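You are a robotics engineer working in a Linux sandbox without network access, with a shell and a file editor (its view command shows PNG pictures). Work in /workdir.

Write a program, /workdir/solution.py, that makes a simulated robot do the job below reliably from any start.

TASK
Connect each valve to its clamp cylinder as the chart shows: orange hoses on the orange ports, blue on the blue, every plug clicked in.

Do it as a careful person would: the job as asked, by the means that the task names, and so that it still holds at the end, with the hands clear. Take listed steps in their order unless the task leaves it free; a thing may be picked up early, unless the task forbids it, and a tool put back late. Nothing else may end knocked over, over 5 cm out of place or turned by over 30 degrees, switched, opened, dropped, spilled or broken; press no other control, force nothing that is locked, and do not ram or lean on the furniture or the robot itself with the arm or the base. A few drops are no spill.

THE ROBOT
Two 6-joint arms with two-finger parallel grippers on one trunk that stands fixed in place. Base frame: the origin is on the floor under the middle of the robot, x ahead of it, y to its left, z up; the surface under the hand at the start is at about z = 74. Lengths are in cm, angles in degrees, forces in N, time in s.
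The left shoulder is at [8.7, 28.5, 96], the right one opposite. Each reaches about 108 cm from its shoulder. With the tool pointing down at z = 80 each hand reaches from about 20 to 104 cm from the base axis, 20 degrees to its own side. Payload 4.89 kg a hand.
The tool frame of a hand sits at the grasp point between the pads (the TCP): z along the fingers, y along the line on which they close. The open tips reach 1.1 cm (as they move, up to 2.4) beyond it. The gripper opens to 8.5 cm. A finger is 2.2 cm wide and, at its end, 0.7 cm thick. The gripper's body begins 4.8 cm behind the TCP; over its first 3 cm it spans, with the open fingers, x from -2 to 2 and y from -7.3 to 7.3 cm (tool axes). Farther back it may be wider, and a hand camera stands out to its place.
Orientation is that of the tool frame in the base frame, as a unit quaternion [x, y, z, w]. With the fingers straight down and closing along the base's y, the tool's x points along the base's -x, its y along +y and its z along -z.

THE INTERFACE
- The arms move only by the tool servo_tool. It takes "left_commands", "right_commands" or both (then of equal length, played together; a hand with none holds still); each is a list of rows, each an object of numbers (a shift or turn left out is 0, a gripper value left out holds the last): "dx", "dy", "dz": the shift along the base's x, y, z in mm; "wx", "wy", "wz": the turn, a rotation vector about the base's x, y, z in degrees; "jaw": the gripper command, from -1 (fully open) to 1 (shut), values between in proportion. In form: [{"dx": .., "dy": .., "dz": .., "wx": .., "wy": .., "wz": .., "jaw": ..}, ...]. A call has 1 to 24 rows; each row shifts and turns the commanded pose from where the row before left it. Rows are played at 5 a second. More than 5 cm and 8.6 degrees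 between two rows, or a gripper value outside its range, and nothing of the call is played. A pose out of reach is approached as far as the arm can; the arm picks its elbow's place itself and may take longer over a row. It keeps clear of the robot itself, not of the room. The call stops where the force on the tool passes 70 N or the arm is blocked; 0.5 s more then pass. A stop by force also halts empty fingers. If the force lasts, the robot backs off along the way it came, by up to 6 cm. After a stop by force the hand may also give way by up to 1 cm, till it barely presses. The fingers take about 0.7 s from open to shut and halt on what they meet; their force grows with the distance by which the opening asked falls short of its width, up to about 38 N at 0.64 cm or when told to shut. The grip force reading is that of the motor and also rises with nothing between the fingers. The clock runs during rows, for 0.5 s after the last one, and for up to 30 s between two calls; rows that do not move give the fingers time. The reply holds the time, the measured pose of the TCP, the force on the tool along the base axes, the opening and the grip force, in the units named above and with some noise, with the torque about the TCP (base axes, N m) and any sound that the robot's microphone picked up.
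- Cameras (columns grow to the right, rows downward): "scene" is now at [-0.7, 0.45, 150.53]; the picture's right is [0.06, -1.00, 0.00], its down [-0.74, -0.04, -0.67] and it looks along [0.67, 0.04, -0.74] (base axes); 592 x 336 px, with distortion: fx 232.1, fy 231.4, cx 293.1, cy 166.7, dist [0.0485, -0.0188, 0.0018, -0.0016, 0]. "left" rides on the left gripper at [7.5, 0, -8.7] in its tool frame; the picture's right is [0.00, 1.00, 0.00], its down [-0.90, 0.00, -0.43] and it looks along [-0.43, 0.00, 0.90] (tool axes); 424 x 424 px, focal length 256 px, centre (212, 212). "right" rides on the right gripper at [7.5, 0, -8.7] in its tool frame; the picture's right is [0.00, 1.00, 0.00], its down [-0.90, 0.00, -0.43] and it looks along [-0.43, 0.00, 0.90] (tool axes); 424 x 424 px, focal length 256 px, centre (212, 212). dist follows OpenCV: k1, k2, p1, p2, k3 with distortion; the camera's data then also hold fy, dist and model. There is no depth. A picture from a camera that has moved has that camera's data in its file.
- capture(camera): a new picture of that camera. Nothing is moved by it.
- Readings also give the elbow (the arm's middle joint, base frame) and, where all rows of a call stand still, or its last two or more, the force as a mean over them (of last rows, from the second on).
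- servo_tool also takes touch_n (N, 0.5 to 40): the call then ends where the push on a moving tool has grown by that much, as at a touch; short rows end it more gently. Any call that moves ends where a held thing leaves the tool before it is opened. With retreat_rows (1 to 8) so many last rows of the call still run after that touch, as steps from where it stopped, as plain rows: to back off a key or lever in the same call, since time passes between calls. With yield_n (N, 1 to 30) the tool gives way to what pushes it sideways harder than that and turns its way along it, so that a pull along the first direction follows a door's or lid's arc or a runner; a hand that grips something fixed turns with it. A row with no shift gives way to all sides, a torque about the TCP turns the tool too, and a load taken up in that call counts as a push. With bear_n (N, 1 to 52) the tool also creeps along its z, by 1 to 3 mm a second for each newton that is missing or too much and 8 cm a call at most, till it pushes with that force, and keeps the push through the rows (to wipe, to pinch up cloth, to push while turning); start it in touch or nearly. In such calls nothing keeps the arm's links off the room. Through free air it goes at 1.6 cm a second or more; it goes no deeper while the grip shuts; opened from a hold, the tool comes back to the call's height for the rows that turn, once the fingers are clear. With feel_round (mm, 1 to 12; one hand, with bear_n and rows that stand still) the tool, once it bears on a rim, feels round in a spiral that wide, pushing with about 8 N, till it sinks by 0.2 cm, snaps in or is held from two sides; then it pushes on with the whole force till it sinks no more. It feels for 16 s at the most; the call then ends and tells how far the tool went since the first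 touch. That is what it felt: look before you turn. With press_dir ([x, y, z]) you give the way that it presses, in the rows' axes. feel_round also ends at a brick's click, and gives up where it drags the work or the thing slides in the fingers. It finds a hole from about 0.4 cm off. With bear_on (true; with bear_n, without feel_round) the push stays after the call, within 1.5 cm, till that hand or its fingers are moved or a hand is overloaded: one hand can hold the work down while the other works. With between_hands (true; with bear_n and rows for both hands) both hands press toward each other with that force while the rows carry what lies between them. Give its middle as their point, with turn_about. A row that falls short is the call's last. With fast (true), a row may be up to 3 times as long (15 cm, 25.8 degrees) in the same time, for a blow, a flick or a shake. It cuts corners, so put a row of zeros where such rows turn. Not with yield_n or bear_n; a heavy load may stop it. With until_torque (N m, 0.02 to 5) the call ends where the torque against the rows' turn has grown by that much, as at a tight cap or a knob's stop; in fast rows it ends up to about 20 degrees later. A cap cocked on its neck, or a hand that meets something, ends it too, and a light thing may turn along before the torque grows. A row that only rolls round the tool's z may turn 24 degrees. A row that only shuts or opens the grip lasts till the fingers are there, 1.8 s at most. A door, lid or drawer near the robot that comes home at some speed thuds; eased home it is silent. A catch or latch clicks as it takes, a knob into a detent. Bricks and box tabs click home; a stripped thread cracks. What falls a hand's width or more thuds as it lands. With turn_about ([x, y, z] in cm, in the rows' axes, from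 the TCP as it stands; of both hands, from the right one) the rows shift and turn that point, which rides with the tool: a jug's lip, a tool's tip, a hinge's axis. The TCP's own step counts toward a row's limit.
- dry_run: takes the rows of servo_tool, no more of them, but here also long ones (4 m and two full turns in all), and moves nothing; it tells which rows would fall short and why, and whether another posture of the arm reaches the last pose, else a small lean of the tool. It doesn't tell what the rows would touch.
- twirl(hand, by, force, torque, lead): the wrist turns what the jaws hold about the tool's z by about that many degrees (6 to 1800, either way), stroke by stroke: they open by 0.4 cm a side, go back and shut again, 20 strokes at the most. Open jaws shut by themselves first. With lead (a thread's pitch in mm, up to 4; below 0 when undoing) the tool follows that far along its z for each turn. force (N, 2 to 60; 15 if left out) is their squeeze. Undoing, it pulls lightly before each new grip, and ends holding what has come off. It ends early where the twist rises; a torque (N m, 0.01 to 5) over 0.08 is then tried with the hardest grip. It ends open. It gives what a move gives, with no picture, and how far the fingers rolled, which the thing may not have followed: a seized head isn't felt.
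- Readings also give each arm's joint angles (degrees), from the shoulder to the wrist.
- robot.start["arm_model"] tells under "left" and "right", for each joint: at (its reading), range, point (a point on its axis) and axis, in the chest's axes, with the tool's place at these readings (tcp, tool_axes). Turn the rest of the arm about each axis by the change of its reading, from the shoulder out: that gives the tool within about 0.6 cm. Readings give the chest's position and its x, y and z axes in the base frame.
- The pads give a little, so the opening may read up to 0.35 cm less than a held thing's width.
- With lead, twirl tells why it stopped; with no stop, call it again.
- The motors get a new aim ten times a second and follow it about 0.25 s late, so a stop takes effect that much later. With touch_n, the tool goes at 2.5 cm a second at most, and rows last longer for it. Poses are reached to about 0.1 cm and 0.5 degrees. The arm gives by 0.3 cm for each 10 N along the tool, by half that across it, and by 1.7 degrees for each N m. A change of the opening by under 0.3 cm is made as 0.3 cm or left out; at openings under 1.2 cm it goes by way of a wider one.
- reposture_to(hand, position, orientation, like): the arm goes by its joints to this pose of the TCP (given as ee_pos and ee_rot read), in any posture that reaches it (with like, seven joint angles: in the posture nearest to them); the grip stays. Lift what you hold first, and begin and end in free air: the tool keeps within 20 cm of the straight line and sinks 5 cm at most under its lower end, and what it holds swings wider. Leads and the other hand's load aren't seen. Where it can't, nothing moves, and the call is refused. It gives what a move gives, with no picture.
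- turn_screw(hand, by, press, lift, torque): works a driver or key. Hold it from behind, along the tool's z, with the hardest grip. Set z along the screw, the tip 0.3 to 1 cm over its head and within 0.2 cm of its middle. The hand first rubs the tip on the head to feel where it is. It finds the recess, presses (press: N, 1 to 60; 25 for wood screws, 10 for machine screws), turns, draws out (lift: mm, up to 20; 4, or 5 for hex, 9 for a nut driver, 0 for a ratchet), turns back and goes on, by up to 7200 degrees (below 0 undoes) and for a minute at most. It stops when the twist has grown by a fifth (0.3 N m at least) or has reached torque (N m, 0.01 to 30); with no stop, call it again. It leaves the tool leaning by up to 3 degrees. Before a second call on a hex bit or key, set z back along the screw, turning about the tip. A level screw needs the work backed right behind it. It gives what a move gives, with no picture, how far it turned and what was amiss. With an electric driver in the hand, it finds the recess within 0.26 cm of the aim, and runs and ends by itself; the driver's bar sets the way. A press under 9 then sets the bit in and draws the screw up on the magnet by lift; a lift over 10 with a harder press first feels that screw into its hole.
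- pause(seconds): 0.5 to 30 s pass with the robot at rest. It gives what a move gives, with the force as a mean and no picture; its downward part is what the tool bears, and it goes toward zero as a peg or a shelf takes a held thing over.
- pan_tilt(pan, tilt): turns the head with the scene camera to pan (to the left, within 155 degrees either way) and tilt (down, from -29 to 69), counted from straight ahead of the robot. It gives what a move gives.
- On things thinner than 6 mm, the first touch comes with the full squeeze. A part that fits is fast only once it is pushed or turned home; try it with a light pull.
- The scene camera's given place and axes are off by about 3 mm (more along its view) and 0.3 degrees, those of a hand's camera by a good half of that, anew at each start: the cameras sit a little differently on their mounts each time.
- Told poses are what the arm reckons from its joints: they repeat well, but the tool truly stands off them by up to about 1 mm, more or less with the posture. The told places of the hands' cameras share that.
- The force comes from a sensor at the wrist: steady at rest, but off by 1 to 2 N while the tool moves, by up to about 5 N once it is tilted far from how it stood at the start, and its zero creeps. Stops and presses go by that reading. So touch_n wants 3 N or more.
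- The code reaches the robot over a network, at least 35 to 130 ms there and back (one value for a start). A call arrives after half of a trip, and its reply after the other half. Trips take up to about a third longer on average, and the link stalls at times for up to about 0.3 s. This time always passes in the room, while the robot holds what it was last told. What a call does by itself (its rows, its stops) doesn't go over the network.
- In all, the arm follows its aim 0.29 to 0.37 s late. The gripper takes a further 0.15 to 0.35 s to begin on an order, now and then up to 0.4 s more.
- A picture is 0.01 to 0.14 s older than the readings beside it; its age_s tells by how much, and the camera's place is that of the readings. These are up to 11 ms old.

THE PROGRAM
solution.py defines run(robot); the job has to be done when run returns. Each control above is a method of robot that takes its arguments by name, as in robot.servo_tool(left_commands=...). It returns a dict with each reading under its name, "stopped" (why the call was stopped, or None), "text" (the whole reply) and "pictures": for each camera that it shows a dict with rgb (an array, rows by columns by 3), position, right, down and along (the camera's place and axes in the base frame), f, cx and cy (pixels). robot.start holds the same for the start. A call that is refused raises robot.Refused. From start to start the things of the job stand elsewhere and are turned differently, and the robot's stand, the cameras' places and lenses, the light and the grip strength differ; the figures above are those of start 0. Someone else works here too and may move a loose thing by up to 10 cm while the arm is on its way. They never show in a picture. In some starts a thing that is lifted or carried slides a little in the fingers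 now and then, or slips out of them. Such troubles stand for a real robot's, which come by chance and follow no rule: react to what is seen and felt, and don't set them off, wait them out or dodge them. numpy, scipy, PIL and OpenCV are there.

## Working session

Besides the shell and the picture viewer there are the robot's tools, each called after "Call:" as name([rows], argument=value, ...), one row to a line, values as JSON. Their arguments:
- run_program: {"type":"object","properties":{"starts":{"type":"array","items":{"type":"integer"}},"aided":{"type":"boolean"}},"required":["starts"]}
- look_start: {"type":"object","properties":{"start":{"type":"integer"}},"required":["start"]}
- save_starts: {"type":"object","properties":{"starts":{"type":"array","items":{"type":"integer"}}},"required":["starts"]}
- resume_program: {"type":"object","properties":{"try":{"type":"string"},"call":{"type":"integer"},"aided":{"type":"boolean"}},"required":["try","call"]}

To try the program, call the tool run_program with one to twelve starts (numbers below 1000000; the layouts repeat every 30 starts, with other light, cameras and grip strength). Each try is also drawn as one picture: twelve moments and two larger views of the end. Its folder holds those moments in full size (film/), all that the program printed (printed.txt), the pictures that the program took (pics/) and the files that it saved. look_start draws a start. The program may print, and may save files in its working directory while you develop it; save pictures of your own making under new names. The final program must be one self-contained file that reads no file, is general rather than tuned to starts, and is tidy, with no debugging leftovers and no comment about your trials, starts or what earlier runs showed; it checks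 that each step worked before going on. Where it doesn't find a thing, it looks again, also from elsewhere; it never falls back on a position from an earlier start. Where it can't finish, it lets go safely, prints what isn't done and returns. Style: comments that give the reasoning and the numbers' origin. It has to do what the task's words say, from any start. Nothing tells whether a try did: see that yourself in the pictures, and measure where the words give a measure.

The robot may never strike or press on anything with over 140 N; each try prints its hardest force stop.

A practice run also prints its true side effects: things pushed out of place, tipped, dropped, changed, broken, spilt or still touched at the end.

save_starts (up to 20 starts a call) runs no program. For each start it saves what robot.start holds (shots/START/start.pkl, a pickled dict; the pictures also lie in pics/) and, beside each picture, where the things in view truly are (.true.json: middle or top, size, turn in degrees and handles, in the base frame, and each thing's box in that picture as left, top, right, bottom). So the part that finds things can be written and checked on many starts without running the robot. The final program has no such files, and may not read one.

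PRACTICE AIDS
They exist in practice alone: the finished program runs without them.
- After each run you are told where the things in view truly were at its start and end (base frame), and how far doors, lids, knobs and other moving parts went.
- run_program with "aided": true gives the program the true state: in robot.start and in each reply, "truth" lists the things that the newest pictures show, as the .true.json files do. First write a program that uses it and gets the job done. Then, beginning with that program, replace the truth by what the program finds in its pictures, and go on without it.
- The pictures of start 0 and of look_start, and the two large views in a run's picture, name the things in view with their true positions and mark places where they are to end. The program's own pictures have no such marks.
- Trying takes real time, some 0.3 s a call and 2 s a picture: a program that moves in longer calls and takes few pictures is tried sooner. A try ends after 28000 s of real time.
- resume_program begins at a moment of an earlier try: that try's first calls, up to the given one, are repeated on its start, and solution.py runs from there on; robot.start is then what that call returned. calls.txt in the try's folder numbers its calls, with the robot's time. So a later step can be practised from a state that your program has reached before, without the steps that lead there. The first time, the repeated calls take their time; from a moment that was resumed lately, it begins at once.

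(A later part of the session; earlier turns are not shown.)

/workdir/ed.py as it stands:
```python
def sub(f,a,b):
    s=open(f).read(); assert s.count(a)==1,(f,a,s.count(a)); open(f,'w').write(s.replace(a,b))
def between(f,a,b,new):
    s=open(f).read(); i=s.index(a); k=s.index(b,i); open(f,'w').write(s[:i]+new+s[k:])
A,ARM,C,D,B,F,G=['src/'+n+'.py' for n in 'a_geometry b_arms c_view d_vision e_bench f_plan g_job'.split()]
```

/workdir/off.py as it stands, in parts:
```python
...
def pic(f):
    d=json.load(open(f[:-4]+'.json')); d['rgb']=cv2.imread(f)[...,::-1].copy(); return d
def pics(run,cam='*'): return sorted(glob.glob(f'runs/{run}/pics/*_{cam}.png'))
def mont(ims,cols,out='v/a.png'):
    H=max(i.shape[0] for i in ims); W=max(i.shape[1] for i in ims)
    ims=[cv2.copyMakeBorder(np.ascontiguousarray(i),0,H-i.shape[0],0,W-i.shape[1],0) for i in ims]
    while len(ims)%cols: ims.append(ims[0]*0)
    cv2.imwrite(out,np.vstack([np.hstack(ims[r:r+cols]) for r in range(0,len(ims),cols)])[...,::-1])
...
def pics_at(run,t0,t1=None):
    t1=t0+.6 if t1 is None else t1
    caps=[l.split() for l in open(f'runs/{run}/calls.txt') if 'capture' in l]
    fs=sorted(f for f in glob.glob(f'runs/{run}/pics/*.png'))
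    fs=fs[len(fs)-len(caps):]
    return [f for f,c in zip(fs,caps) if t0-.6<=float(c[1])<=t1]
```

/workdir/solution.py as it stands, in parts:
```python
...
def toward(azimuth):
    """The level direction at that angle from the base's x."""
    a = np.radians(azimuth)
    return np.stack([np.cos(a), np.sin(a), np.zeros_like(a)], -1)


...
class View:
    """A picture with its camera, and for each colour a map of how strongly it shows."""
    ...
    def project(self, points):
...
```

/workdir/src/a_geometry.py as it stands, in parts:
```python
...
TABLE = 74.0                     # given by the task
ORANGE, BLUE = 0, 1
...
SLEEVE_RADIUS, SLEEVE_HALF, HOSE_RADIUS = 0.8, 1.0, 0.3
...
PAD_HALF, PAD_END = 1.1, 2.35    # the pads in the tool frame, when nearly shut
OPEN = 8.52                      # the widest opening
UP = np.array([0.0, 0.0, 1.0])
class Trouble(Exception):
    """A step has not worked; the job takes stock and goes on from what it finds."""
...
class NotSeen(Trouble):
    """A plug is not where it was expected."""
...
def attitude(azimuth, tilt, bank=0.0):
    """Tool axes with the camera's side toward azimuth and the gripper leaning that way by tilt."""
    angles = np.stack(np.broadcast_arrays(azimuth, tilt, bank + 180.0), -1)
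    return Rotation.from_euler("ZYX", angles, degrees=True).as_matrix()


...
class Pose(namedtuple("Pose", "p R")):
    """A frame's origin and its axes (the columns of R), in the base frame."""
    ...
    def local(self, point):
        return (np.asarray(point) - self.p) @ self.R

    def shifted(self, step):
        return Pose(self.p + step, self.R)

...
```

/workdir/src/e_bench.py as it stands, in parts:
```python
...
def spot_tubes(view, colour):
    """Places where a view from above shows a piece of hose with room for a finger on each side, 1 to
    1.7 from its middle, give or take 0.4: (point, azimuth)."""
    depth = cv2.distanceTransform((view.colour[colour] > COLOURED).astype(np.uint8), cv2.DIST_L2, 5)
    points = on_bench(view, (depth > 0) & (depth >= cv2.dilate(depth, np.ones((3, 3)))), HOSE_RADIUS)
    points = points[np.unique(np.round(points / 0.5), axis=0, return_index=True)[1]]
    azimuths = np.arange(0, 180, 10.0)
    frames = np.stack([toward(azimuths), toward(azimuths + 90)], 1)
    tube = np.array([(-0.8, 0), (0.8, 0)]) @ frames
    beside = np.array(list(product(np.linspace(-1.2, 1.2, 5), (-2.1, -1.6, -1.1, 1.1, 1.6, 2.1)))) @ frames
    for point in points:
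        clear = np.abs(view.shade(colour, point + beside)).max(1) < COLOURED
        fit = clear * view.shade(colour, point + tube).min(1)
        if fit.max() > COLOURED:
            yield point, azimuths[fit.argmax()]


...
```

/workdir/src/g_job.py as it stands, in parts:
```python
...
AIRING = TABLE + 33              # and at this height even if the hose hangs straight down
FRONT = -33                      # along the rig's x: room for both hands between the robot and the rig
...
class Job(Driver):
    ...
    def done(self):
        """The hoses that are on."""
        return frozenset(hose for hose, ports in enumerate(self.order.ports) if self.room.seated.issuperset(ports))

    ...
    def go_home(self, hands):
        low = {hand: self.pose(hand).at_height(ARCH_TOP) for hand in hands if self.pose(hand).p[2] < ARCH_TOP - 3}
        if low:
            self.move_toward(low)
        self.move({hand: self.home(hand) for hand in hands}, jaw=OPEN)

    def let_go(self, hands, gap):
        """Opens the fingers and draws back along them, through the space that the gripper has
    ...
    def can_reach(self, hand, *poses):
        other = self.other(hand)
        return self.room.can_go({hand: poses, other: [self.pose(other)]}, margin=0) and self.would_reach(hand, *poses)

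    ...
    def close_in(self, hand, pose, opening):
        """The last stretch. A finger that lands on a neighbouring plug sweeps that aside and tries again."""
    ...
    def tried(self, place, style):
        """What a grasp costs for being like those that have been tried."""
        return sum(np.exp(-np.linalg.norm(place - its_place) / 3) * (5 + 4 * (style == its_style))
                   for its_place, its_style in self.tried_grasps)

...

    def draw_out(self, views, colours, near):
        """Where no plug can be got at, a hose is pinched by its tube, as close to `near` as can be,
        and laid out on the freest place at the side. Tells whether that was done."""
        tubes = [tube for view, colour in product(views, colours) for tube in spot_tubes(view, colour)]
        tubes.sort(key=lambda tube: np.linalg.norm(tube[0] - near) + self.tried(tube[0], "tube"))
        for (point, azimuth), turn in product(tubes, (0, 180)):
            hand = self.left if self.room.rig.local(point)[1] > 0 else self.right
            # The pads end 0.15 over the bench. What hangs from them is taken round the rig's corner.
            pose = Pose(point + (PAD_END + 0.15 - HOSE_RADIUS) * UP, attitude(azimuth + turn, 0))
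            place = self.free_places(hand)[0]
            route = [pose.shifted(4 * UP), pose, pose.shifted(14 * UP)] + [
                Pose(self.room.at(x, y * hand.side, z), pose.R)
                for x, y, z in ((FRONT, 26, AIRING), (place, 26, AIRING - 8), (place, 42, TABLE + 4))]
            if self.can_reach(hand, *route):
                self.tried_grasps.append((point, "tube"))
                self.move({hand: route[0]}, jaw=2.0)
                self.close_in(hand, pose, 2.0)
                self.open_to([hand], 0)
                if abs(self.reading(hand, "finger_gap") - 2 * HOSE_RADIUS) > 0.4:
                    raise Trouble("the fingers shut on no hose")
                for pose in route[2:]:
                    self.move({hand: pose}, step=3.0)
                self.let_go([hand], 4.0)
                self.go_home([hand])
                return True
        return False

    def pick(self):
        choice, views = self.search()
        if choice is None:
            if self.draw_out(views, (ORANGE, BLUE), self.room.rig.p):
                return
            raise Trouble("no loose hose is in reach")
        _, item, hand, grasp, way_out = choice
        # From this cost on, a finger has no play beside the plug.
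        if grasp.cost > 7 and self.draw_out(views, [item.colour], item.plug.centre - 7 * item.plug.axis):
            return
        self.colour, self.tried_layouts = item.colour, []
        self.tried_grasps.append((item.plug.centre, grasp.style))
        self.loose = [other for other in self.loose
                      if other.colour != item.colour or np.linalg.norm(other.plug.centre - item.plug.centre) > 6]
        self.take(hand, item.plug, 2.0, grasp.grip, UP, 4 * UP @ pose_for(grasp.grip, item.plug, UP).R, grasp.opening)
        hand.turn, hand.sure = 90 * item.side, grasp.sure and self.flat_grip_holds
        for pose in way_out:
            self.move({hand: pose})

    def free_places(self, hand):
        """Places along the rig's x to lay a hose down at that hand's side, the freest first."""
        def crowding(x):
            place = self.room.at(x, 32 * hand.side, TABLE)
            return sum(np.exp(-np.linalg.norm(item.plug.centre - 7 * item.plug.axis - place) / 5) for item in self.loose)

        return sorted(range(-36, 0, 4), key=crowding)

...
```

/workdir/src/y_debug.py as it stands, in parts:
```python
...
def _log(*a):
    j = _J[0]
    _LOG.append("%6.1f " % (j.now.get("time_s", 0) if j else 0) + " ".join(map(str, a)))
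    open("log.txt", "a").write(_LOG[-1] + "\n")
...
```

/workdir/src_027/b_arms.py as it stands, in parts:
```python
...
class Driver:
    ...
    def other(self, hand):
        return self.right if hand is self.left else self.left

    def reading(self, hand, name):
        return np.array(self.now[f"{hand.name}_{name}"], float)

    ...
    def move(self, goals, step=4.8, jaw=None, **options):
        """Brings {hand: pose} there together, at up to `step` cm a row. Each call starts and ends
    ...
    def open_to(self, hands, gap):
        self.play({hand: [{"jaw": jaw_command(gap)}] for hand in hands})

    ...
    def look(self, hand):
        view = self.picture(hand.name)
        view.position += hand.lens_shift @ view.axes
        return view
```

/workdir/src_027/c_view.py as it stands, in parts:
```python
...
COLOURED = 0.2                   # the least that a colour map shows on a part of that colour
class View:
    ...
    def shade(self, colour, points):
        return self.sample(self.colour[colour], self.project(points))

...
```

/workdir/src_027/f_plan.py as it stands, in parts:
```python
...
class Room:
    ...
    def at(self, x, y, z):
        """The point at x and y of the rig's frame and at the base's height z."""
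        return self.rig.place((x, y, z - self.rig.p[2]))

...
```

View /workdir/v/a.png

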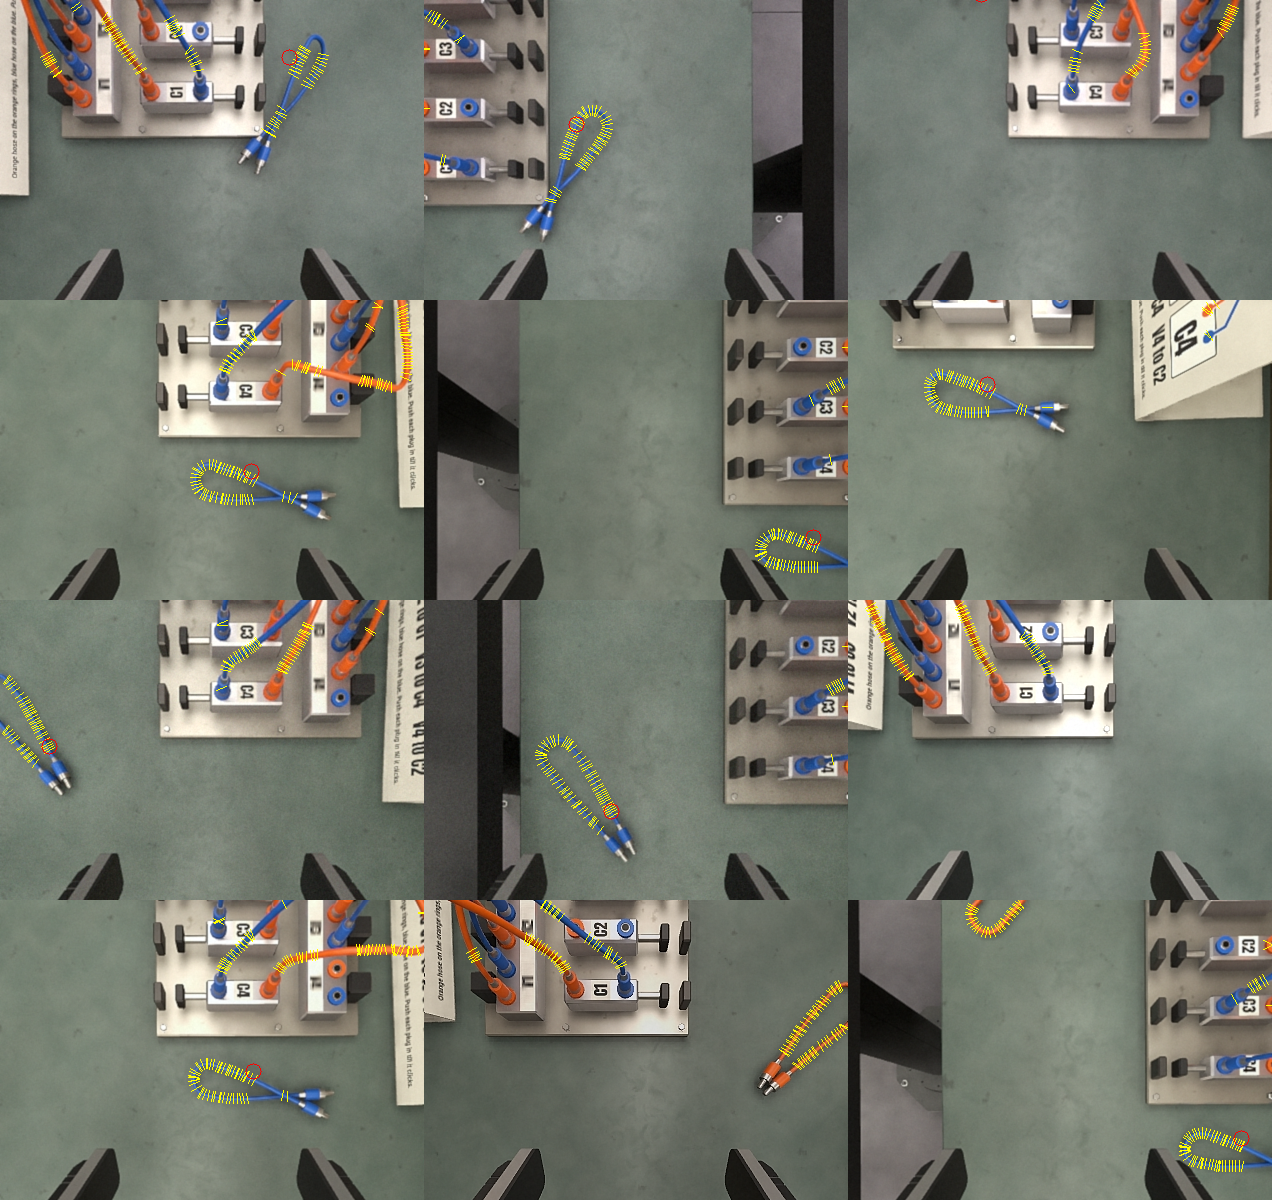

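```bash
cd /workdir && python - <<'E'
from ed import *
sub(G,'''        tubes = [tube for view, colour in product(views, colours) for tube in spot_tubes(view, colour)]
''','''        # A piece that stands off the bench shows at a different place in each view.
        tubes = [tube for view, colour in product(views, colours) for tube in spot_tubes(view, colour)
                 if sum(other.shade(colour, tube[0][None])[0] > 1.5 * COLOURED for other in views) > 2]
''')
E
./build.sh src/y_debug.py; python t28.py;  ./build.sh "src/y_debug.py src/z_resume.py"
```

```text
[ 80.1  -10.11  79.  ]
False 0.3094148635864258 []
[84.67 -4.87 79.  ]
True 0.4981536865234375 [('right', [78.4, -30.4, 80.5]), ('right', [78.4, -30.4, 76.5]), ('right', [78.4, -30.4, 90.5]), ('right', [51.7, -30.9, 107.0]), ('right', [48.7, -30.9, 99.0])]
[74.84  4.87 79.  ]
False 0.3645176887512207 []
[84.67 -4.87 79.  ]
True 0.6393222808837891 [('right', [78.6, -30.5, 80.5]), ('right', [78.6, -30.5, 76.5]), ('right', [78.6, -30.5, 90.5]), ('right', [51.7, -30.9, 107.0]), ('right', [48.7, -30.9, 99.0])]
```

Call:
resume_program(try="027_start38", call=513)

```text
start 38: the program ran to its end; ended at 1676 s after 469 calls; force stops 0; side effects: none; picture: runs/030_start38/film.png
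truly, at the start (base frame, cm): orange air hose middle [51.0, -43.3, 74.4]; orange hose plug middle [45.5, -33.4, 74.8], turned 17.0 degrees; orange hose plug middle [49.9, -32.1, 74.8], turned 17.0 degrees; blue air hose middle [59.2, 27.1, 74.7]; blue hose plug middle [51.9, 18.6, 74.8], turned 151.0 degrees; blue hose plug middle [55.5, 16.6, 74.9], turned 148.0 degrees; orange air hose middle [62.4, 24.0, 76.2]; orange hose plug middle [62.9, 13.2, 74.8], turned -164.0 degrees; orange hose plug middle [66.8, 14.0, 75.0], turned 115.0 degrees; blue air hose middle [64.7, -43.7, 74.6]; blue hose plug middle [61.6, -32.8, 74.8], turned 6.0 degrees; blue hose plug middle [64.3, -32.9, 74.9], turned 16.0 degrees; orange air hose middle [70.2, -42.1, 74.7]; orange hose plug middle [71.0, -31.3, 74.8], turned -17.0 degrees; orange hose plug middle [74.1, -31.5, 74.8], turned -10.0 degrees; blue air hose middle [72.6, 21.3, 74.4]
truly, at the end (base frame, cm): orange air hose middle [74.9, -1.3, 90.9]; orange hose plug middle [79.9, -4.5, 80.1], turned 135.0 degrees; orange hose plug middle [70.8, 2.0, 80.1], turned 128.0 degrees; blue air hose middle [48.7, 2.0, 75.2]; blue hose plug middle [57.0, 8.8, 74.9], turned 122.0 degrees; blue hose plug middle [55.2, 10.6, 74.9], turned 151.0 degrees; orange air hose middle [72.3, -14.8, 88.2]; orange hose plug middle [70.8, -22.0, 80.1], turned 69.0 degrees; orange hose plug middle [79.9, -11.9, 80.1], turned -6.0 degrees; blue air hose middle [71.5, -17.6, 90.3]; blue hose plug middle [64.2, -22.0, 80.1], turned -152.0 degrees; orange air hose middle [75.2, -12.4, 90.6]; orange hose plug middle [79.9, -19.3, 80.3], turned 96.0 degrees; orange hose plug middle [70.9, -6.0, 80.1], turned 138.0 degrees; blue air hose middle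 [73.4, -8.0, 89.7]; blue hose plug middle [79.9, -0.7, 80.1], turned 16.0 degrees
Trouble: no loose hose is in reach
Trouble: no loose hose is in reach
Trouble: no loose hose is in reach
Trouble: a move ended early: stopped in row 5 (left hand): the force on the tool changed by as much as was asked; the commanded pose now lies on the row's line, as far along as the tool got
Trouble: a move ended early: stopped in row 5 (left hand): the force on the tool changed by as much as was asked; the commanded pose now lies on the row's line, as far along as the tool got
Trouble: no loose hose is in reach
Trouble: no loose hose is in reach
Trouble: no loose hose is in reach
Trouble: no loose hose is in reach
Trouble: no loose hose is in reach
Trouble: no loose hose is in reach
Trouble: no loose hose is in reach
Trouble: a move ended early: stopped in row 5 (left hand): the force on the tool changed by as much as was asked; the commanded pose now lies on the row's line, as far along as the tool got
EXC _Stop('time')
done 7
```

```bash
cd /workdir && python - <<'E'
from ed import *
between(G,"    def draw_out(","    def pick(self)",'''    def pinches(self, views, colours, near):
        """Routes on which a hand can take a hose by its tube and lay it out on the freest place at its side."""
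        tubes = [tube for view, colour in product(views, colours) for tube in spot_tubes(view, colour)]
        tubes.sort(key=lambda tube: np.linalg.norm(tube[0] - near) + self.tried(tube[0], "tube"))
        for (point, azimuth), turn in product(tubes, (0, 180)):
            hand = self.left if self.room.rig.local(point)[1] > 0 else self.right
            # The pads end 0.15 over the bench. What hangs from them is taken round the rig's corner.
            pose = Pose(point + (PAD_END + 0.15 - HOSE_RADIUS) * UP, attitude(azimuth + turn, 0))
            place = self.free_places(hand)[0]
            route = [pose.shifted(10 * UP), pose, pose.shifted(14 * UP)] + [
                Pose(self.room.at(x, y * hand.side, z), pose.R)
                for x, y, z in ((FRONT, 26, AIRING), (place, 26, AIRING - 8), (place, 42, TABLE + 4))]
            if self.can_reach(hand, *route):
                yield hand, route

    def draw_out(self, views, colours, near):
        """Where no plug can be got at, a hose is laid out afresh. It is pinched as close to `near` as
        can be. Tells whether that was done."""
        for hand, (ready, pose, *onward) in self.pinches(views, colours, near):
            self.tried_grasps.append((pose.p.copy(), "tube"))
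            # A piece that stands off the bench is misplaced by a view from aside, but not by one from over it.
            self.move({hand: ready}, jaw=OPEN)
            view = self.look(hand)
            offsets = [(point - pose.p) * (1, 1, 0) for colour in colours for point, _ in spot_tubes(view, colour)]
            if not offsets or np.linalg.norm(offsets, axis=1).min() > 3:
                raise NotSeen("the hose is not where it should be")
            pose = pose.shifted(min(offsets, key=np.linalg.norm))
            self.move({hand: pose.shifted(3 * UP)}, jaw=2.0)
            self.close_in(hand, pose, 2.0)
            self.open_to([hand], 0)
            if abs(self.reading(hand, "finger_gap") - 2 * HOSE_RADIUS) > 0.4:
                raise Trouble("the fingers shut on no hose")
            for pose in onward:
                self.move({hand: pose}, step=3.0)
            self.let_go([hand], 4.0)
            self.go_home([hand])
            return True
        return False

''')
sub(G,"pose.p.copy()","pose.p")
sub(G,"(ORANGE, BLUE), self.room.rig.p)","(ORANGE, BLUE), self.room.at(FRONT, 0, TABLE))")
E
./build.sh "src/y_debug.py src/z_resume.py"; python -c "import solution"
```

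```text
(no output)
```

Call:
resume_program(try="027_start38", call=513)

```text
start 38: the program ran to its end; ended at 1149 s after 125 calls; force stops 0; side effects: none; picture: runs/031_start38/film.png
truly, at the start (base frame, cm): orange air hose middle [51.0, -43.3, 74.4]; orange hose plug middle [45.5, -33.4, 74.8], turned 17.0 degrees; orange hose plug middle [49.9, -32.1, 74.8], turned 17.0 degrees; blue air hose middle [59.2, 27.1, 74.7]; blue hose plug middle [51.9, 18.6, 74.8], turned 151.0 degrees; blue hose plug middle [55.5, 16.6, 74.9], turned 148.0 degrees; orange air hose middle [62.4, 24.0, 76.2]; orange hose plug middle [62.9, 13.2, 74.8], turned -164.0 degrees; orange hose plug middle [66.8, 14.0, 75.0], turned 115.0 degrees; blue air hose middle [64.7, -43.7, 74.6]; blue hose plug middle [61.6, -32.8, 74.8], turned 6.0 degrees; blue hose plug middle [64.3, -32.9, 74.9], turned 16.0 degrees; orange air hose middle [70.2, -42.1, 74.7]; orange hose plug middle [71.0, -31.3, 74.8], turned -17.0 degrees; orange hose plug middle [74.1, -31.5, 74.8], turned -10.0 degrees; blue air hose middle [72.6, 21.3, 74.4]
truly, at the end (base frame, cm): orange air hose middle [74.9, -1.3, 90.9]; orange hose plug middle [79.9, -4.5, 80.1], turned 135.0 degrees; orange hose plug middle [70.8, 2.0, 80.1], turned 128.0 degrees; blue air hose middle [71.7, -14.3, 89.5]; blue hose plug middle [79.9, -22.9, 80.1], turned -111.0 degrees; blue hose plug middle [64.2, -6.0, 80.1], turned -51.0 degrees; orange air hose middle [72.4, -14.8, 88.0]; orange hose plug middle [70.8, -22.0, 80.1], turned 69.0 degrees; orange hose plug middle [79.9, -11.9, 80.1], turned -6.0 degrees; blue air hose middle [72.1, -16.5, 89.8]; blue hose plug middle [79.9, -15.5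, 80.2], turned -164.0 degrees; blue hose plug middle [64.2, -22.0, 80.1], turned -152.0 degrees; orange air hose middle [75.3, -12.4, 90.6]; orange hose plug middle [79.9, -19.3, 80.3], turned 96.0 degrees; orange hose plug middle [70.9, -6.0, 80.1], turned 138.0 degrees; blue air hose middle [73.4, -8.0, 89.7]
Trouble: a move ended early: stopped in row 3 (left hand): the force on the tool changed by as much as was asked; the commanded pose now lies on the row's line, as far along as the tool got
done 8
```

```bash
cd /workdir && ./lf 031_start38 900 1050 220; python - <<'E'
from off import *
fs=pics_at('031_start38',975,1060); print(fs)
mont([cv2.imread(f)[...,::-1] for f in fs[-8:]],4)
E
```

```text
 927.7 pick 
 927.7 search 
 992.7 -> (None,[12])
 992.7 draw_out 
1003.5 left t5} | r11 touch | F [-0.2 -0.5 1.6] tcp [47.93 -6.58 77.03]
1008.8 left t5} | r3 touch | F [-0.4 -0.3 1.5] tcp [47.92 -6.56 77.02]
1015.0 left t10} | r3 touch | F [-0.3 -1.1 1.9] tcp [47.92 -6.58 76.98]
1015.0 TROUBLE in draw_out : a move ended early: r3: the force on the tool changed by as much as was asked; the commanded pose now lies on the row's line, as far along as the tool got
1015.0 recover 
1015.0 let_go 
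1026.6 pick 
1026.6 search 
1026.6 -> (Pick(6.7,Loose(Plug[55.61 11.95 74.79][0.25 0.97 0. ],1,side-1,w1,x0),left,Grasp(5.8,slant70,[-1.13 -0. 1.6 ],2.1)),[2])
1041.8 left t5} | None | F [-0.7 0. 0.5] tcp [55.69 12.51 76.69]
1043.1 grip left Plug[-1.06 -0. 1.64][ 0.94 -0. 0.34] gap 1.64 38N off [-0.02 0.21 -0. ] axis [0.27 0.96 0.03]
[]Traceback (most recent call last):
  File "<stdin>", line 3, in <module>
  File "/workdir/off.py", line 7, in mont
    H=max(i.shape[0] for i in ims); W=max(i.shape[1] for i in ims)
ValueError: max() iterable argument is empty
```

View /workdir/v/a.png

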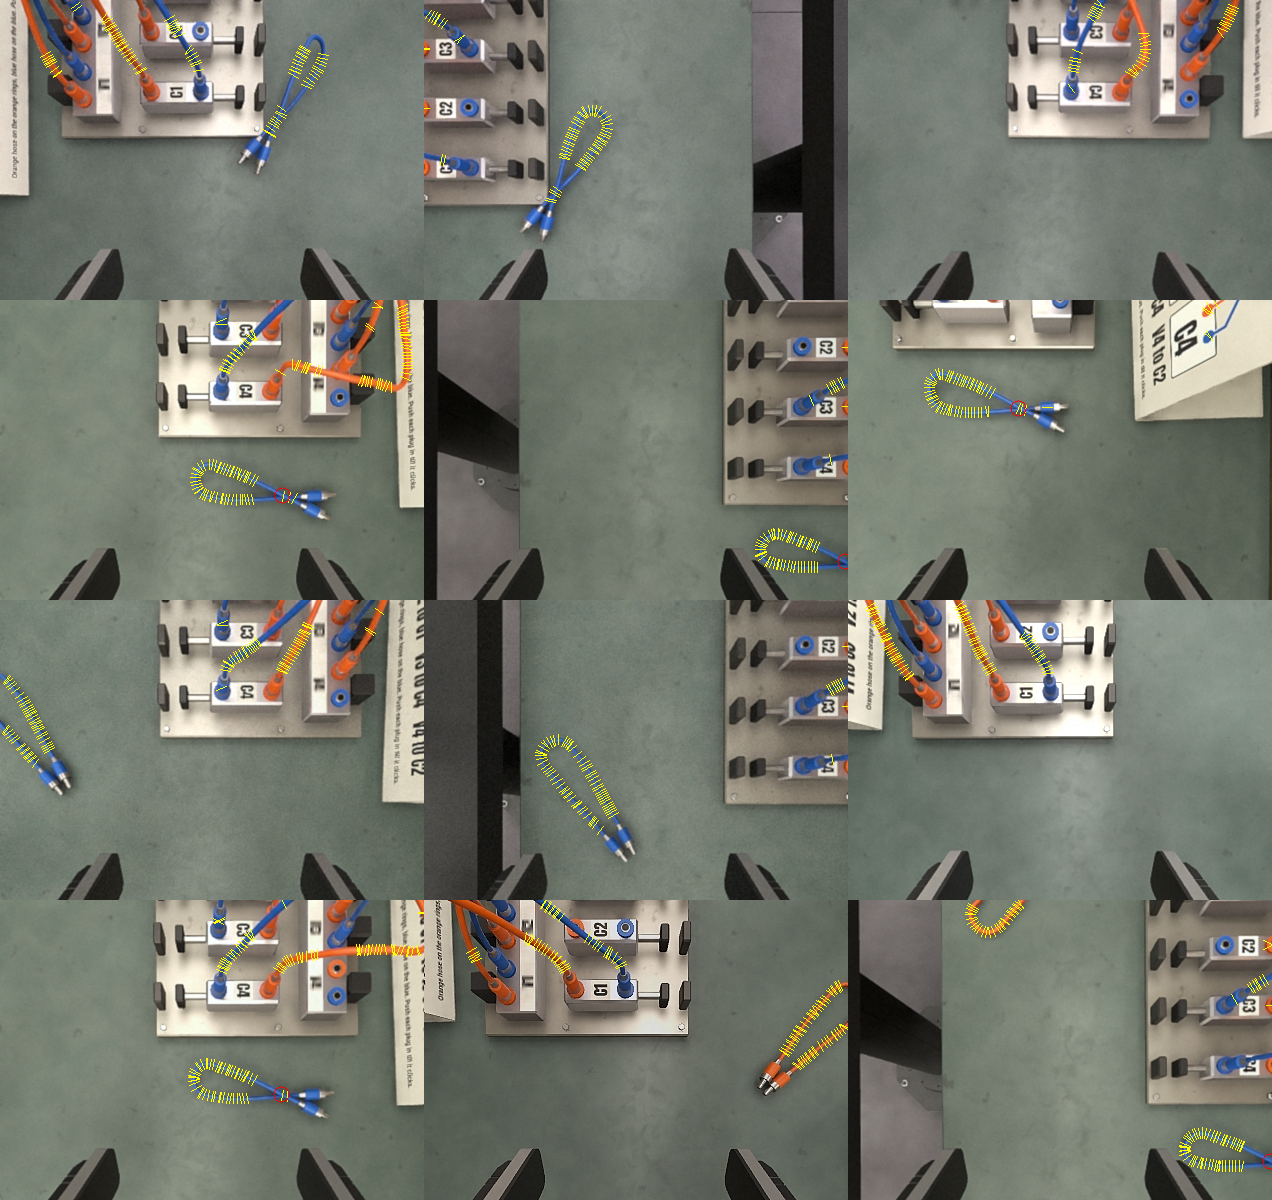

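```bash
cd /workdir && ls runs/031_start38/pics | grep png | tr '\n' ' '; python - <<'E'
from off import *
from solution import *
fs=pics('031_start38'); ims=[]
for f in fs:
    v=View(pic(f))
    if 'left' in f and abs(v.position[2]-95.2)<.6:
        print(f,v.position); im=v.rgb.astype(np.uint8).copy()
        for p,a in spot_tubes(v,1):
            q=v.project(np.array([p-toward(a+90)*.5,p+toward(a+90)*.5])).round().astype(int); cv2.line(im,tuple(q[0].tolist()),tuple(q[1].tolist()),(255,255,0),1)
        cv2.circle(im,tuple(v.project(np.array([47.93,-6.58,74.3])).round().astype(int).tolist()),8,(255,0,0),1)
        ims.append(cv2.resize(im,None,fx=2,fy=2))
mont(ims,2)
E
```

```text
567_left.png 568_right.png 570_left.png 573_right.png 576_left.png 579_right.png 582_left.png 586_right.png 589_left.png 592_right.png 595_left.png 598_right.png 602_left.png 619_left.png 620_right.png 625_left.png 628_left.png 641_right.png 644_right.png 657_left.png 660_left.png 668_left.png 669_right.png 687_left.png 691_left.png runs/031_start38/pics/602_left.png [41.25 -3.34 95.28]
runs/031_start38/pics/660_left.png [34.38  4.77 95.13]
```

View /workdir/v/a.png

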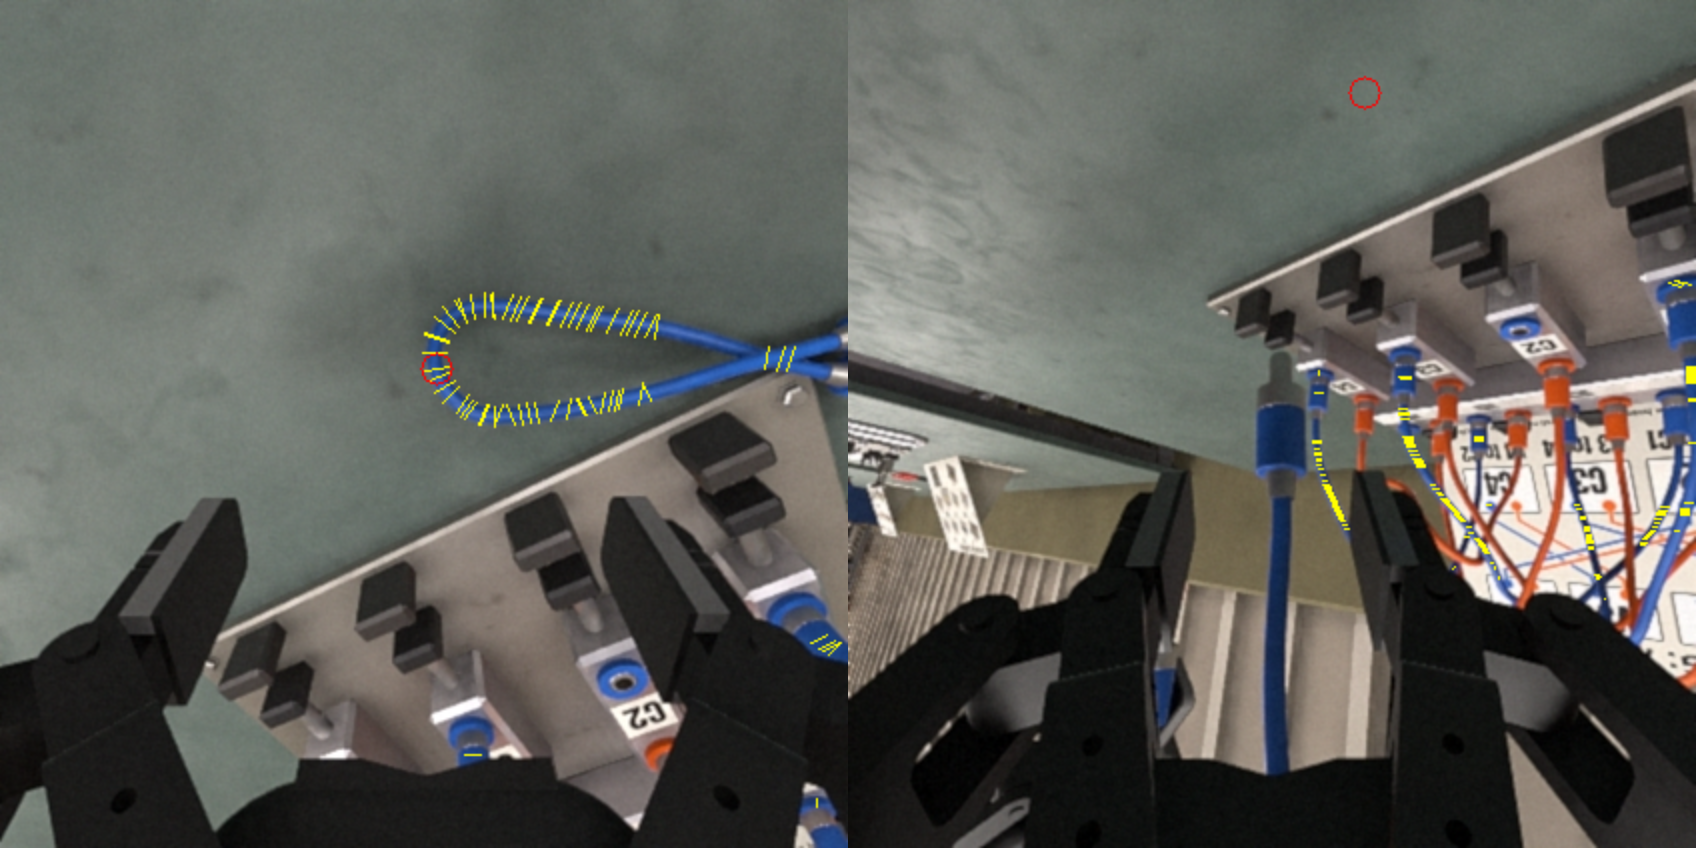

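```bash
cd /workdir && python - <<'E'
from ed import *
sub(B,"tube = np.array([(-0.8, 0), (0.8, 0)]) @ frames","tube = np.array(list(product((-1.6, -0.8, 0.8, 1.6), [0]))) @ frames")
sub(B,'''    """Places where a view from above shows a piece of hose with room for a finger on each side, 1 to
    1.7 from its middle, give or take 0.4: (point, azimuth)."""''','''    """(point, azimuth) where a view from above shows a straight piece of hose with room on each side
    for a finger, which comes down 1 to 1.7 from its middle."""''')
E
./build.sh "src/y_debug.py src/z_resume.py"; python -c "import solution"
```

```text
(no output)
```

Call:
resume_program(try="027_start38", call=513)

```text
start 38: the program ran to its end; ended at 1235 s after 165 calls; force stops 0; side effects: none; picture: runs/032_start38/film.png
truly, at the start (base frame, cm): orange air hose middle [51.0, -43.3, 74.4]; orange hose plug middle [45.5, -33.4, 74.8], turned 17.0 degrees; orange hose plug middle [49.9, -32.1, 74.8], turned 17.0 degrees; blue air hose middle [59.2, 27.1, 74.7]; blue hose plug middle [51.9, 18.6, 74.8], turned 151.0 degrees; blue hose plug middle [55.5, 16.6, 74.9], turned 148.0 degrees; orange air hose middle [62.4, 24.0, 76.2]; orange hose plug middle [62.9, 13.2, 74.8], turned -164.0 degrees; orange hose plug middle [66.8, 14.0, 75.0], turned 115.0 degrees; blue air hose middle [64.7, -43.7, 74.6]; blue hose plug middle [61.6, -32.8, 74.8], turned 6.0 degrees; blue hose plug middle [64.3, -32.9, 74.9], turned 16.0 degrees; orange air hose middle [70.2, -42.1, 74.7]; orange hose plug middle [71.0, -31.3, 74.8], turned -17.0 degrees; orange hose plug middle [74.1, -31.5, 74.8], turned -10.0 degrees; blue air hose middle [72.6, 21.3, 74.4]
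truly, at the end (base frame, cm): orange air hose middle [74.9, -1.3, 90.9]; orange hose plug middle [79.9, -4.5, 80.1], turned 135.0 degrees; orange hose plug middle [70.8, 2.0, 80.1], turned 128.0 degrees; blue air hose middle [72.7, -13.9, 89.4]; blue hose plug middle [64.2, -6.0, 80.1], turned 75.0 degrees; orange air hose middle [72.4, -14.9, 88.2]; orange hose plug middle [70.8, -22.0, 80.1], turned 69.0 degrees; orange hose plug middle [79.9, -11.9, 80.1], turned -6.0 degrees; blue air hose middle [71.2, -17.5, 90.3]; blue hose plug middle [79.9, -15.5, 80.2], turned -164.0 degrees; blue hose plug middle [64.2, -22.0, 80.1], turned -152.0 degrees; orange air hose middle [75.4, -12.5, 90.6]; orange hose plug middle [79.9, -19.3, 80.3], turned 96.0 degrees; orange hose plug middle [70.9, -6.0, 80.1], turned 138.0 degrees; blue air hose middle [73.5, -8.1, 89.7]; blue hose plug middle [79.9, -0.7, 80.1], turned 16.0 degrees
Trouble: a move ended early: stopped in row 3 (left hand): the force on the tool changed by as much as was asked; the commanded pose now lies on the row's line, as far along as the tool got
done 8
```

```bash
cd /workdir && ./lf 032_start38 900 1200 200 | grep -v -E "t19|t30|SEAT|hover|plug_in|bear_n"; python - <<'E'
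from off import *
fs=pics('032_start38'); print([f[-14:] for f in fs])
mont([cv2.imread(f)[...,::-1] for f in fs[12:16]],4)
E
```

```text
 927.7 pick 
 927.7 search 
 988.9 -> (None,[12])
 988.9 draw_out 
1003.9 left t5} | r12 touch | F [-0.2 -0.7 1.9] tcp [49.12 -5.86 76.95]
1009.3 left t5} | r3 touch | F [ 0.1 -1.4 1.4] tcp [49.08 -5.86 76.94]
1015.1 left t10} | r3 touch | F [ 0.2 -0.7 1.9] tcp [49.12 -5.86 77.02]
1015.1 TROUBLE in draw_out : a move ended early: r3: the force on the tool changed by as much as was asked; the commanded pose now lies on the row's line, as far along as the tool got
1015.1 recover 
1015.1 let_go 
1030.8 pick 
1030.8 search 
1078.9 -> (None,[12])
1078.9 draw_out 
1094.0 left t5} | r12 touch | F [ 0. -0.2 1. ] tcp [49.3 -5.83 76.84]
1099.1 left t5} | None | F [-0.4 -0.5 0.3] tcp [49.38 -5.76 76.44]
1113.9 let_go 
1129.4 -> True
1129.4 pick 
1129.4 search 
1129.4 -> (Pick(2.0,Loose(Plug[87.62 42.34 74.8 ][0.72 0.69 0.01],1,side-1,w0,x0),left,Grasp(0.1,slant42,[-0.5 0. 1.97],3.2)),[2])
1146.0 left t5} | None | F [-0.8 -1.1 -0.2] tcp [86.97 41.58 76.47]
1147.5 grip left Plug[-0.51 -0. 1.96][ 0.67 -0. 0.74] gap 1.60 38N off [0.22 0.06 0.04] axis [0.73 0.69 0.05]
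1161.0 hand_over 
1161.0 -> ((135,225,225,0.89),[1],Plug[ 48.31 -12.71 91. ][ 0.11 0.11 -0.99])
1177.5 right t5} | None | F [-0.7 -0.7 2. ] tcp [ 46.87 -13.31 92.23]
1179.0 grip right Plug[-0.07 -0. 1.65][0.64 0. 0.77] gap 1.60 38N off [-0.49 0.3 0.22] axis [ 0.14 0.1 -0.99]
1179.0 connect 
['s/567_left.png', '/568_right.png', 's/570_left.png', '/573_right.png', 's/576_left.png', '/579_right.png', 's/582_left.png', '/585_right.png', 's/589_left.png', '/592_right.png', 's/595_left.png', '/598_right.png', 's/603_left.png', 's/621_left.png', '/622_right.png', 's/624_left.png', '/627_right.png', 's/630_left.png', '/633_right.png', 's/636_left.png', '/639_right.png', 's/642_left.png', '/645_right.png', 's/648_left.png', '/651_right.png', 's/657_left.png', 's/675_left.png', '/676_right.png', 's/681_left.png', 's/685_left.png', '/698_right.png', '/701_right.png', 's/709_left.png', '/710_right.png', 's/729_left.png', 's/732_left.png']
```

View /workdir/v/a.png

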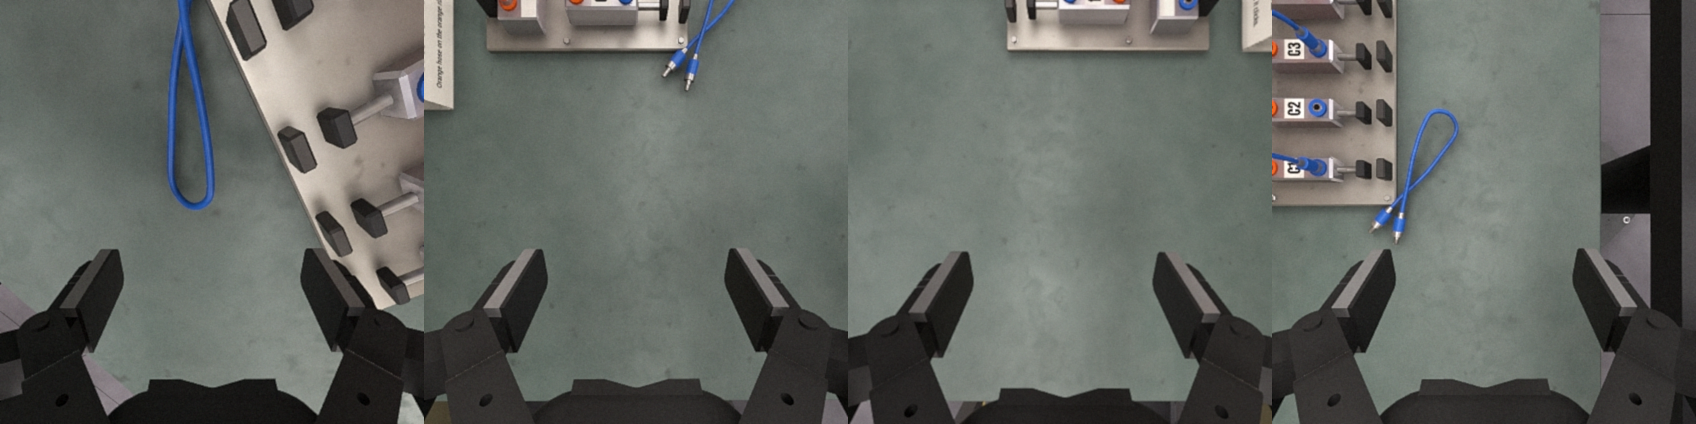

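```bash
cd /workdir && grep -E " pick" runs/027_start4/log.txt | awk '$1>1050 && $1<1170'; grep -E " pick" runs/027_start0/log.txt | awk '$1>950 && $1<1060'; python mkres.py 027_start4 $(grep -E " pick" runs/027_start4/log.txt | awk '$1>1050 && $1<1150{print $1}' | tail -1) 2 && ./build.sh "src/y_debug.py src/z_resume.py"
```

```text
1112.7 pick 
1006.3 pick 
['617', '1112.7', 's', 'servo_tool']
[0, 1, 2, 3, 4, 5, 8, 9, 12, 13, 14, 15] [84.91 -4.94 79.   -0.02] {'right': [0.2231877614286548, 0, 0.1594671126638758], 'left': [0.05735753217088733, 0, 0.4214351917892998]}
```

Call:
resume_program(try="027_start4", call=617)

```text
start 4: the program ran to its end; ended at 1516 s after 234 calls; force stops 0; side effects: none; picture: runs/033_start4/film.png
truly, at the start (base frame, cm): orange air hose middle [49.0, -33.9, 74.4]; orange hose plug middle [50.0, -22.7, 74.8], turned -17.0 degrees; orange hose plug middle [54.4, -24.0, 74.8], turned -17.0 degrees; blue air hose middle [52.4, 20.0, 74.4]; blue hose plug middle [46.2, 10.6, 74.8], turned 158.0 degrees; blue hose plug middle [50.5, 8.9, 74.8], turned 158.0 degrees; orange air hose middle [69.6, 26.3, 74.4]; orange hose plug middle [64.2, 16.5, 74.8], turned 163.0 degrees; orange hose plug middle [68.6, 15.1, 74.8], turned 163.0 degrees; blue air hose middle [67.3, -37.4, 74.4]; blue hose plug middle [64.6, -26.5, 74.8], turned 2.0 degrees; blue hose plug middle [69.2, -26.3, 74.8], turned 2.0 degrees; orange air hose middle [81.3, -36.0, 74.7]; orange hose plug middle [78.3, -25.1, 74.8], turned 5.0 degrees; orange hose plug middle [81.8, -25.1, 74.9], turned 10.0 degrees; blue air hose middle [78.0, 29.9, 74.4]
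truly, at the end (base frame, cm): orange air hose middle [83.5, -15.8, 85.9]; orange hose plug middle [75.8, -17.0, 80.2], turned 16.0 degrees; orange hose plug middle [84.9, -7.0, 80.2], turned 14.0 degrees; blue air hose middle [77.1, -14.7, 90.4]; blue hose plug middle [84.9, -10.5, 80.1], turned -6.0 degrees; blue hose plug middle [69.3, -17.0, 80.1], turned 61.0 degrees; orange air hose middle [78.5, -8.7, 89.8]; orange hose plug middle [75.8, -1.0, 80.1], turned -90.0 degrees; orange hose plug middle [84.9, -14.3, 80.1], turned 89.0 degrees; blue air hose middle [78.8, 3.1, 89.9]; blue hose plug middle [84.9, -3.1, 80.2], turned 149.0 degrees; blue hose plug middle [69.3, 7.0, 80.1], turned 124.0 degrees; orange air hose middle [81.5, 5.4, 90.7]; orange hose plug middle [84.9, 0.5, 80.1], turned -179.0 degrees; orange hose plug middle [75.8, 7.0, 80.3], turned 63.0 degrees; blue air hose middle [78.0, -3.5, 89.8]
done 8
```

```bash
cd /workdir && ./lf 033_start4 900 1900 200 | grep -v -E "t19|t30|SEAT|hover|plug_in|bear_n|grip|let_go|recover| search| pick"; python mkres.py 027_start0 1006.3 1 && ./build.sh "src/y_debug.py src/z_resume.py"
```

```text
1179.6 -> (Pick(9.8,Loose(Plug[47.82 17.19 74.8 ][0.6 0.8 0. ],0,side-1,w0,x0),left,Grasp(8.4,slant36,[-0.57 0. 1.89],2.1)),[12])
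1179.6 draw_out 
1195.0 left t5} | None | F [0.5 0.1 1. ] tcp [43.76 11.68 76.56]
1224.8 -> True
1224.8 -> (Pick(1.7,Loose(Plug[85.87 42.1 74.78][ 0.68 0.73 -0.01],0,side1,w1,x0),left,Grasp(0.0,slant36,[-0.57 0. 1.89],3.2)),[2])
1241.7 left t5} | None | F [-0.3 -0.6 -0.7] tcp [84.84 41.39 76.51]
1256.8 hand_over 
1256.8 -> ((45,315,315,1.66),[1],Plug[ 54.56 -13.58 86. ][-0.11 0.11 -0.99])
1276.6 right t5} | None | F [-0.3 2.4 1.2] tcp [ 54.8 -15.04 87.26]
1278.2 connect 
1379.2 -> (Pick(12.1,Loose(Plug[ 82.79 -32.55 74.8 ][ 0.88 -0.48 0.01],1,side1,w0,x0),right,Grasp(10.9,slant70,[-1.13 -0. 1.6 ],2.1)),[12])
1379.2 draw_out 
1388.1 right t5} | None | F [-0.1 -0.4 -1.1] tcp [ 73.43 -28.26 76.49]
1410.2 -> True
1410.2 -> (Pick(0.3,Loose(Plug[ 58.68 -34.58 74.79][0.92 0.4 0.01],1,side1,w1,x0),right,Grasp(0.1,slant42,[-0.5 0. 1.97],3.2)),[2])
1420.2 right t5} | None | F [ 1.5 0.6 -1.2] tcp [ 57.69 -35.12 76.52]
1435.9 hand_over 
1435.9 -> ((225,135,135,0.24),[1],Plug[49.26 -2.27 86. ][ 0.11 -0.11 -0.99])
1453.6 left t5} | None | F [-1.2 -0.2 -0.1] tcp [49.18 -0.73 87.25]
1455.1 connect 
1499.8 inspect
1515.6 INSPECT unseen set()
['550', '1006.3', 's', 'servo_tool']
[0, 1, 2, 3, 4, 5, 6, 8, 9, 10, 12, 13, 14, 15] [74.82  4.93 79.    0.08] {'right': [0.0021270474459093845, 0, 0.08473896562698258], 'left': [-0.09888890764353443, 0, 0.1879502870505263]}
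```

```bash
cd /workdir && cat > src/z_f2.py <<'E'

_pi1 = Job.plug_in; _FIRED=[0]
def _pi2(self, hand, end, port):
    first = [h for h, e in self.ends.items() if e.port in self.room.seated]
    if first and _FIRED[0] != len(self.done()):
        _FIRED[0] = len(self.done()); _log("FAULT first slips"); self.open_to(first, 3.0)
    _pi1(self, hand, end, port)
Job.plug_in = _pi2
E
grep -E " pick" runs/027_start0/log.txt | tr '\n' ' '; grep -E " pick" runs/025_start7/log.txt | tr '\n' ' '; python mkres.py 025_start7 $(grep -E " pick" runs/025_start7/log.txt | sed -n 5p | awk '{print $1}') 3 && sed -i 's/+700/+1100/' src/z_resume.py && ./build.sh "src/y_debug.py src/z_resume.py src/z_f2.py"
```

```text
  36.5 pick    94.5 pick   188.2 pick   210.8 FAULT drop after pick  224.9 pick   310.9 pick   451.8 pick   585.6 pick   680.6 pick   907.8 pick  1006.3 pick  1094.2 pick    34.9 pick   113.0 pick   197.2 pick   275.8 pick   353.7 pick   438.2 pick   532.1 pick   607.5 pick  ['164', '353.7', 's', 'servo_tool']
[0, 1, 2, 3, 8, 9, 12, 13] [89.86  0.02 79.    0.05] {'right': [-0.12804677203268455, 0, 0.015070439552332004], 'left': [0.19683619339653308, 0, 0.4750569372692013]}
```

Call:
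resume_program(try="025_start7", call=164)

```text
start 7: the program ran to its end; ended at 1035 s after 352 calls; force stops 0; side effects: none; picture: runs/034_start7/film.png
truly, at the start (base frame, cm): orange air hose middle [61.8, -34.3, 74.4]; orange hose plug middle [61.8, -23.1, 74.8], turned -12.0 degrees; orange hose plug middle [66.3, -24.0, 74.8], turned -12.0 degrees; blue air hose middle [49.0, 21.8, 74.4]; blue hose plug middle [51.9, 10.9, 74.8], turned -154.0 degrees; blue hose plug middle [56.0, 12.9, 74.8], turned -154.0 degrees; orange air hose middle [68.5, 30.1, 74.4]; orange hose plug middle [61.5, 21.3, 74.8], turned 153.0 degrees; orange hose plug middle [65.6, 19.3, 74.8], turned 153.0 degrees; blue air hose middle [76.6, -36.7, 74.4]; blue hose plug middle [72.0, -26.4, 74.8], turned 12.0 degrees; blue hose plug middle [76.5, -25.4, 74.8], turned 12.0 degrees; orange air hose middle [85.9, -38.5, 74.4]; orange hose plug middle [81.0, -28.4, 74.8], turned 15.0 degrees; orange hose plug middle [84.6, -27.5, 74.8], turned 19.0 degrees; blue air hose middle [81.5, 30.6, 74.4]
truly, at the end (base frame, cm): orange air hose middle [86.1, -1.7, 90.3]; orange hose plug middle [89.9, -9.3, 80.1], turned 180.0 degrees; orange hose plug middle [80.8, 4.0, 80.1], turned 128.0 degrees; blue air hose middle [82.2, 7.1, 90.3]; blue hose plug middle [74.2, 12.0, 80.2], turned 175.0 degrees; blue hose plug middle [89.9, 1.9, 80.1], turned 135.0 degrees; orange air hose middle [86.5, 3.8, 90.1]; orange hose plug middle [89.9, 12.8, 80.2], turned 31.0 degrees; orange hose plug middle [80.8, -3.9, 80.1], turned 84.0 degrees; blue air hose middle [76.6, -36.7, 74.4]; blue hose plug middle [72.0, -26.4, 74.8], turned 13.0 degrees; blue hose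 plug middle [76.5, -25.4, 74.8], turned 12.0 degrees; orange air hose middle [84.6, 8.3, 90.9]; orange hose plug middle [89.9, 5.5, 80.1], turned 135.0 degrees; orange hose plug middle [80.8, 12.0, 80.1], turned 134.0 degrees; blue air hose middle [83.3, 1.6, 89.8]
Trouble: the plug slipped out of the left hand
Trouble: the plug slipped out of the right hand
Trouble: the plug slipped out of the right hand
EXC _Stop('enough')
done 7
```

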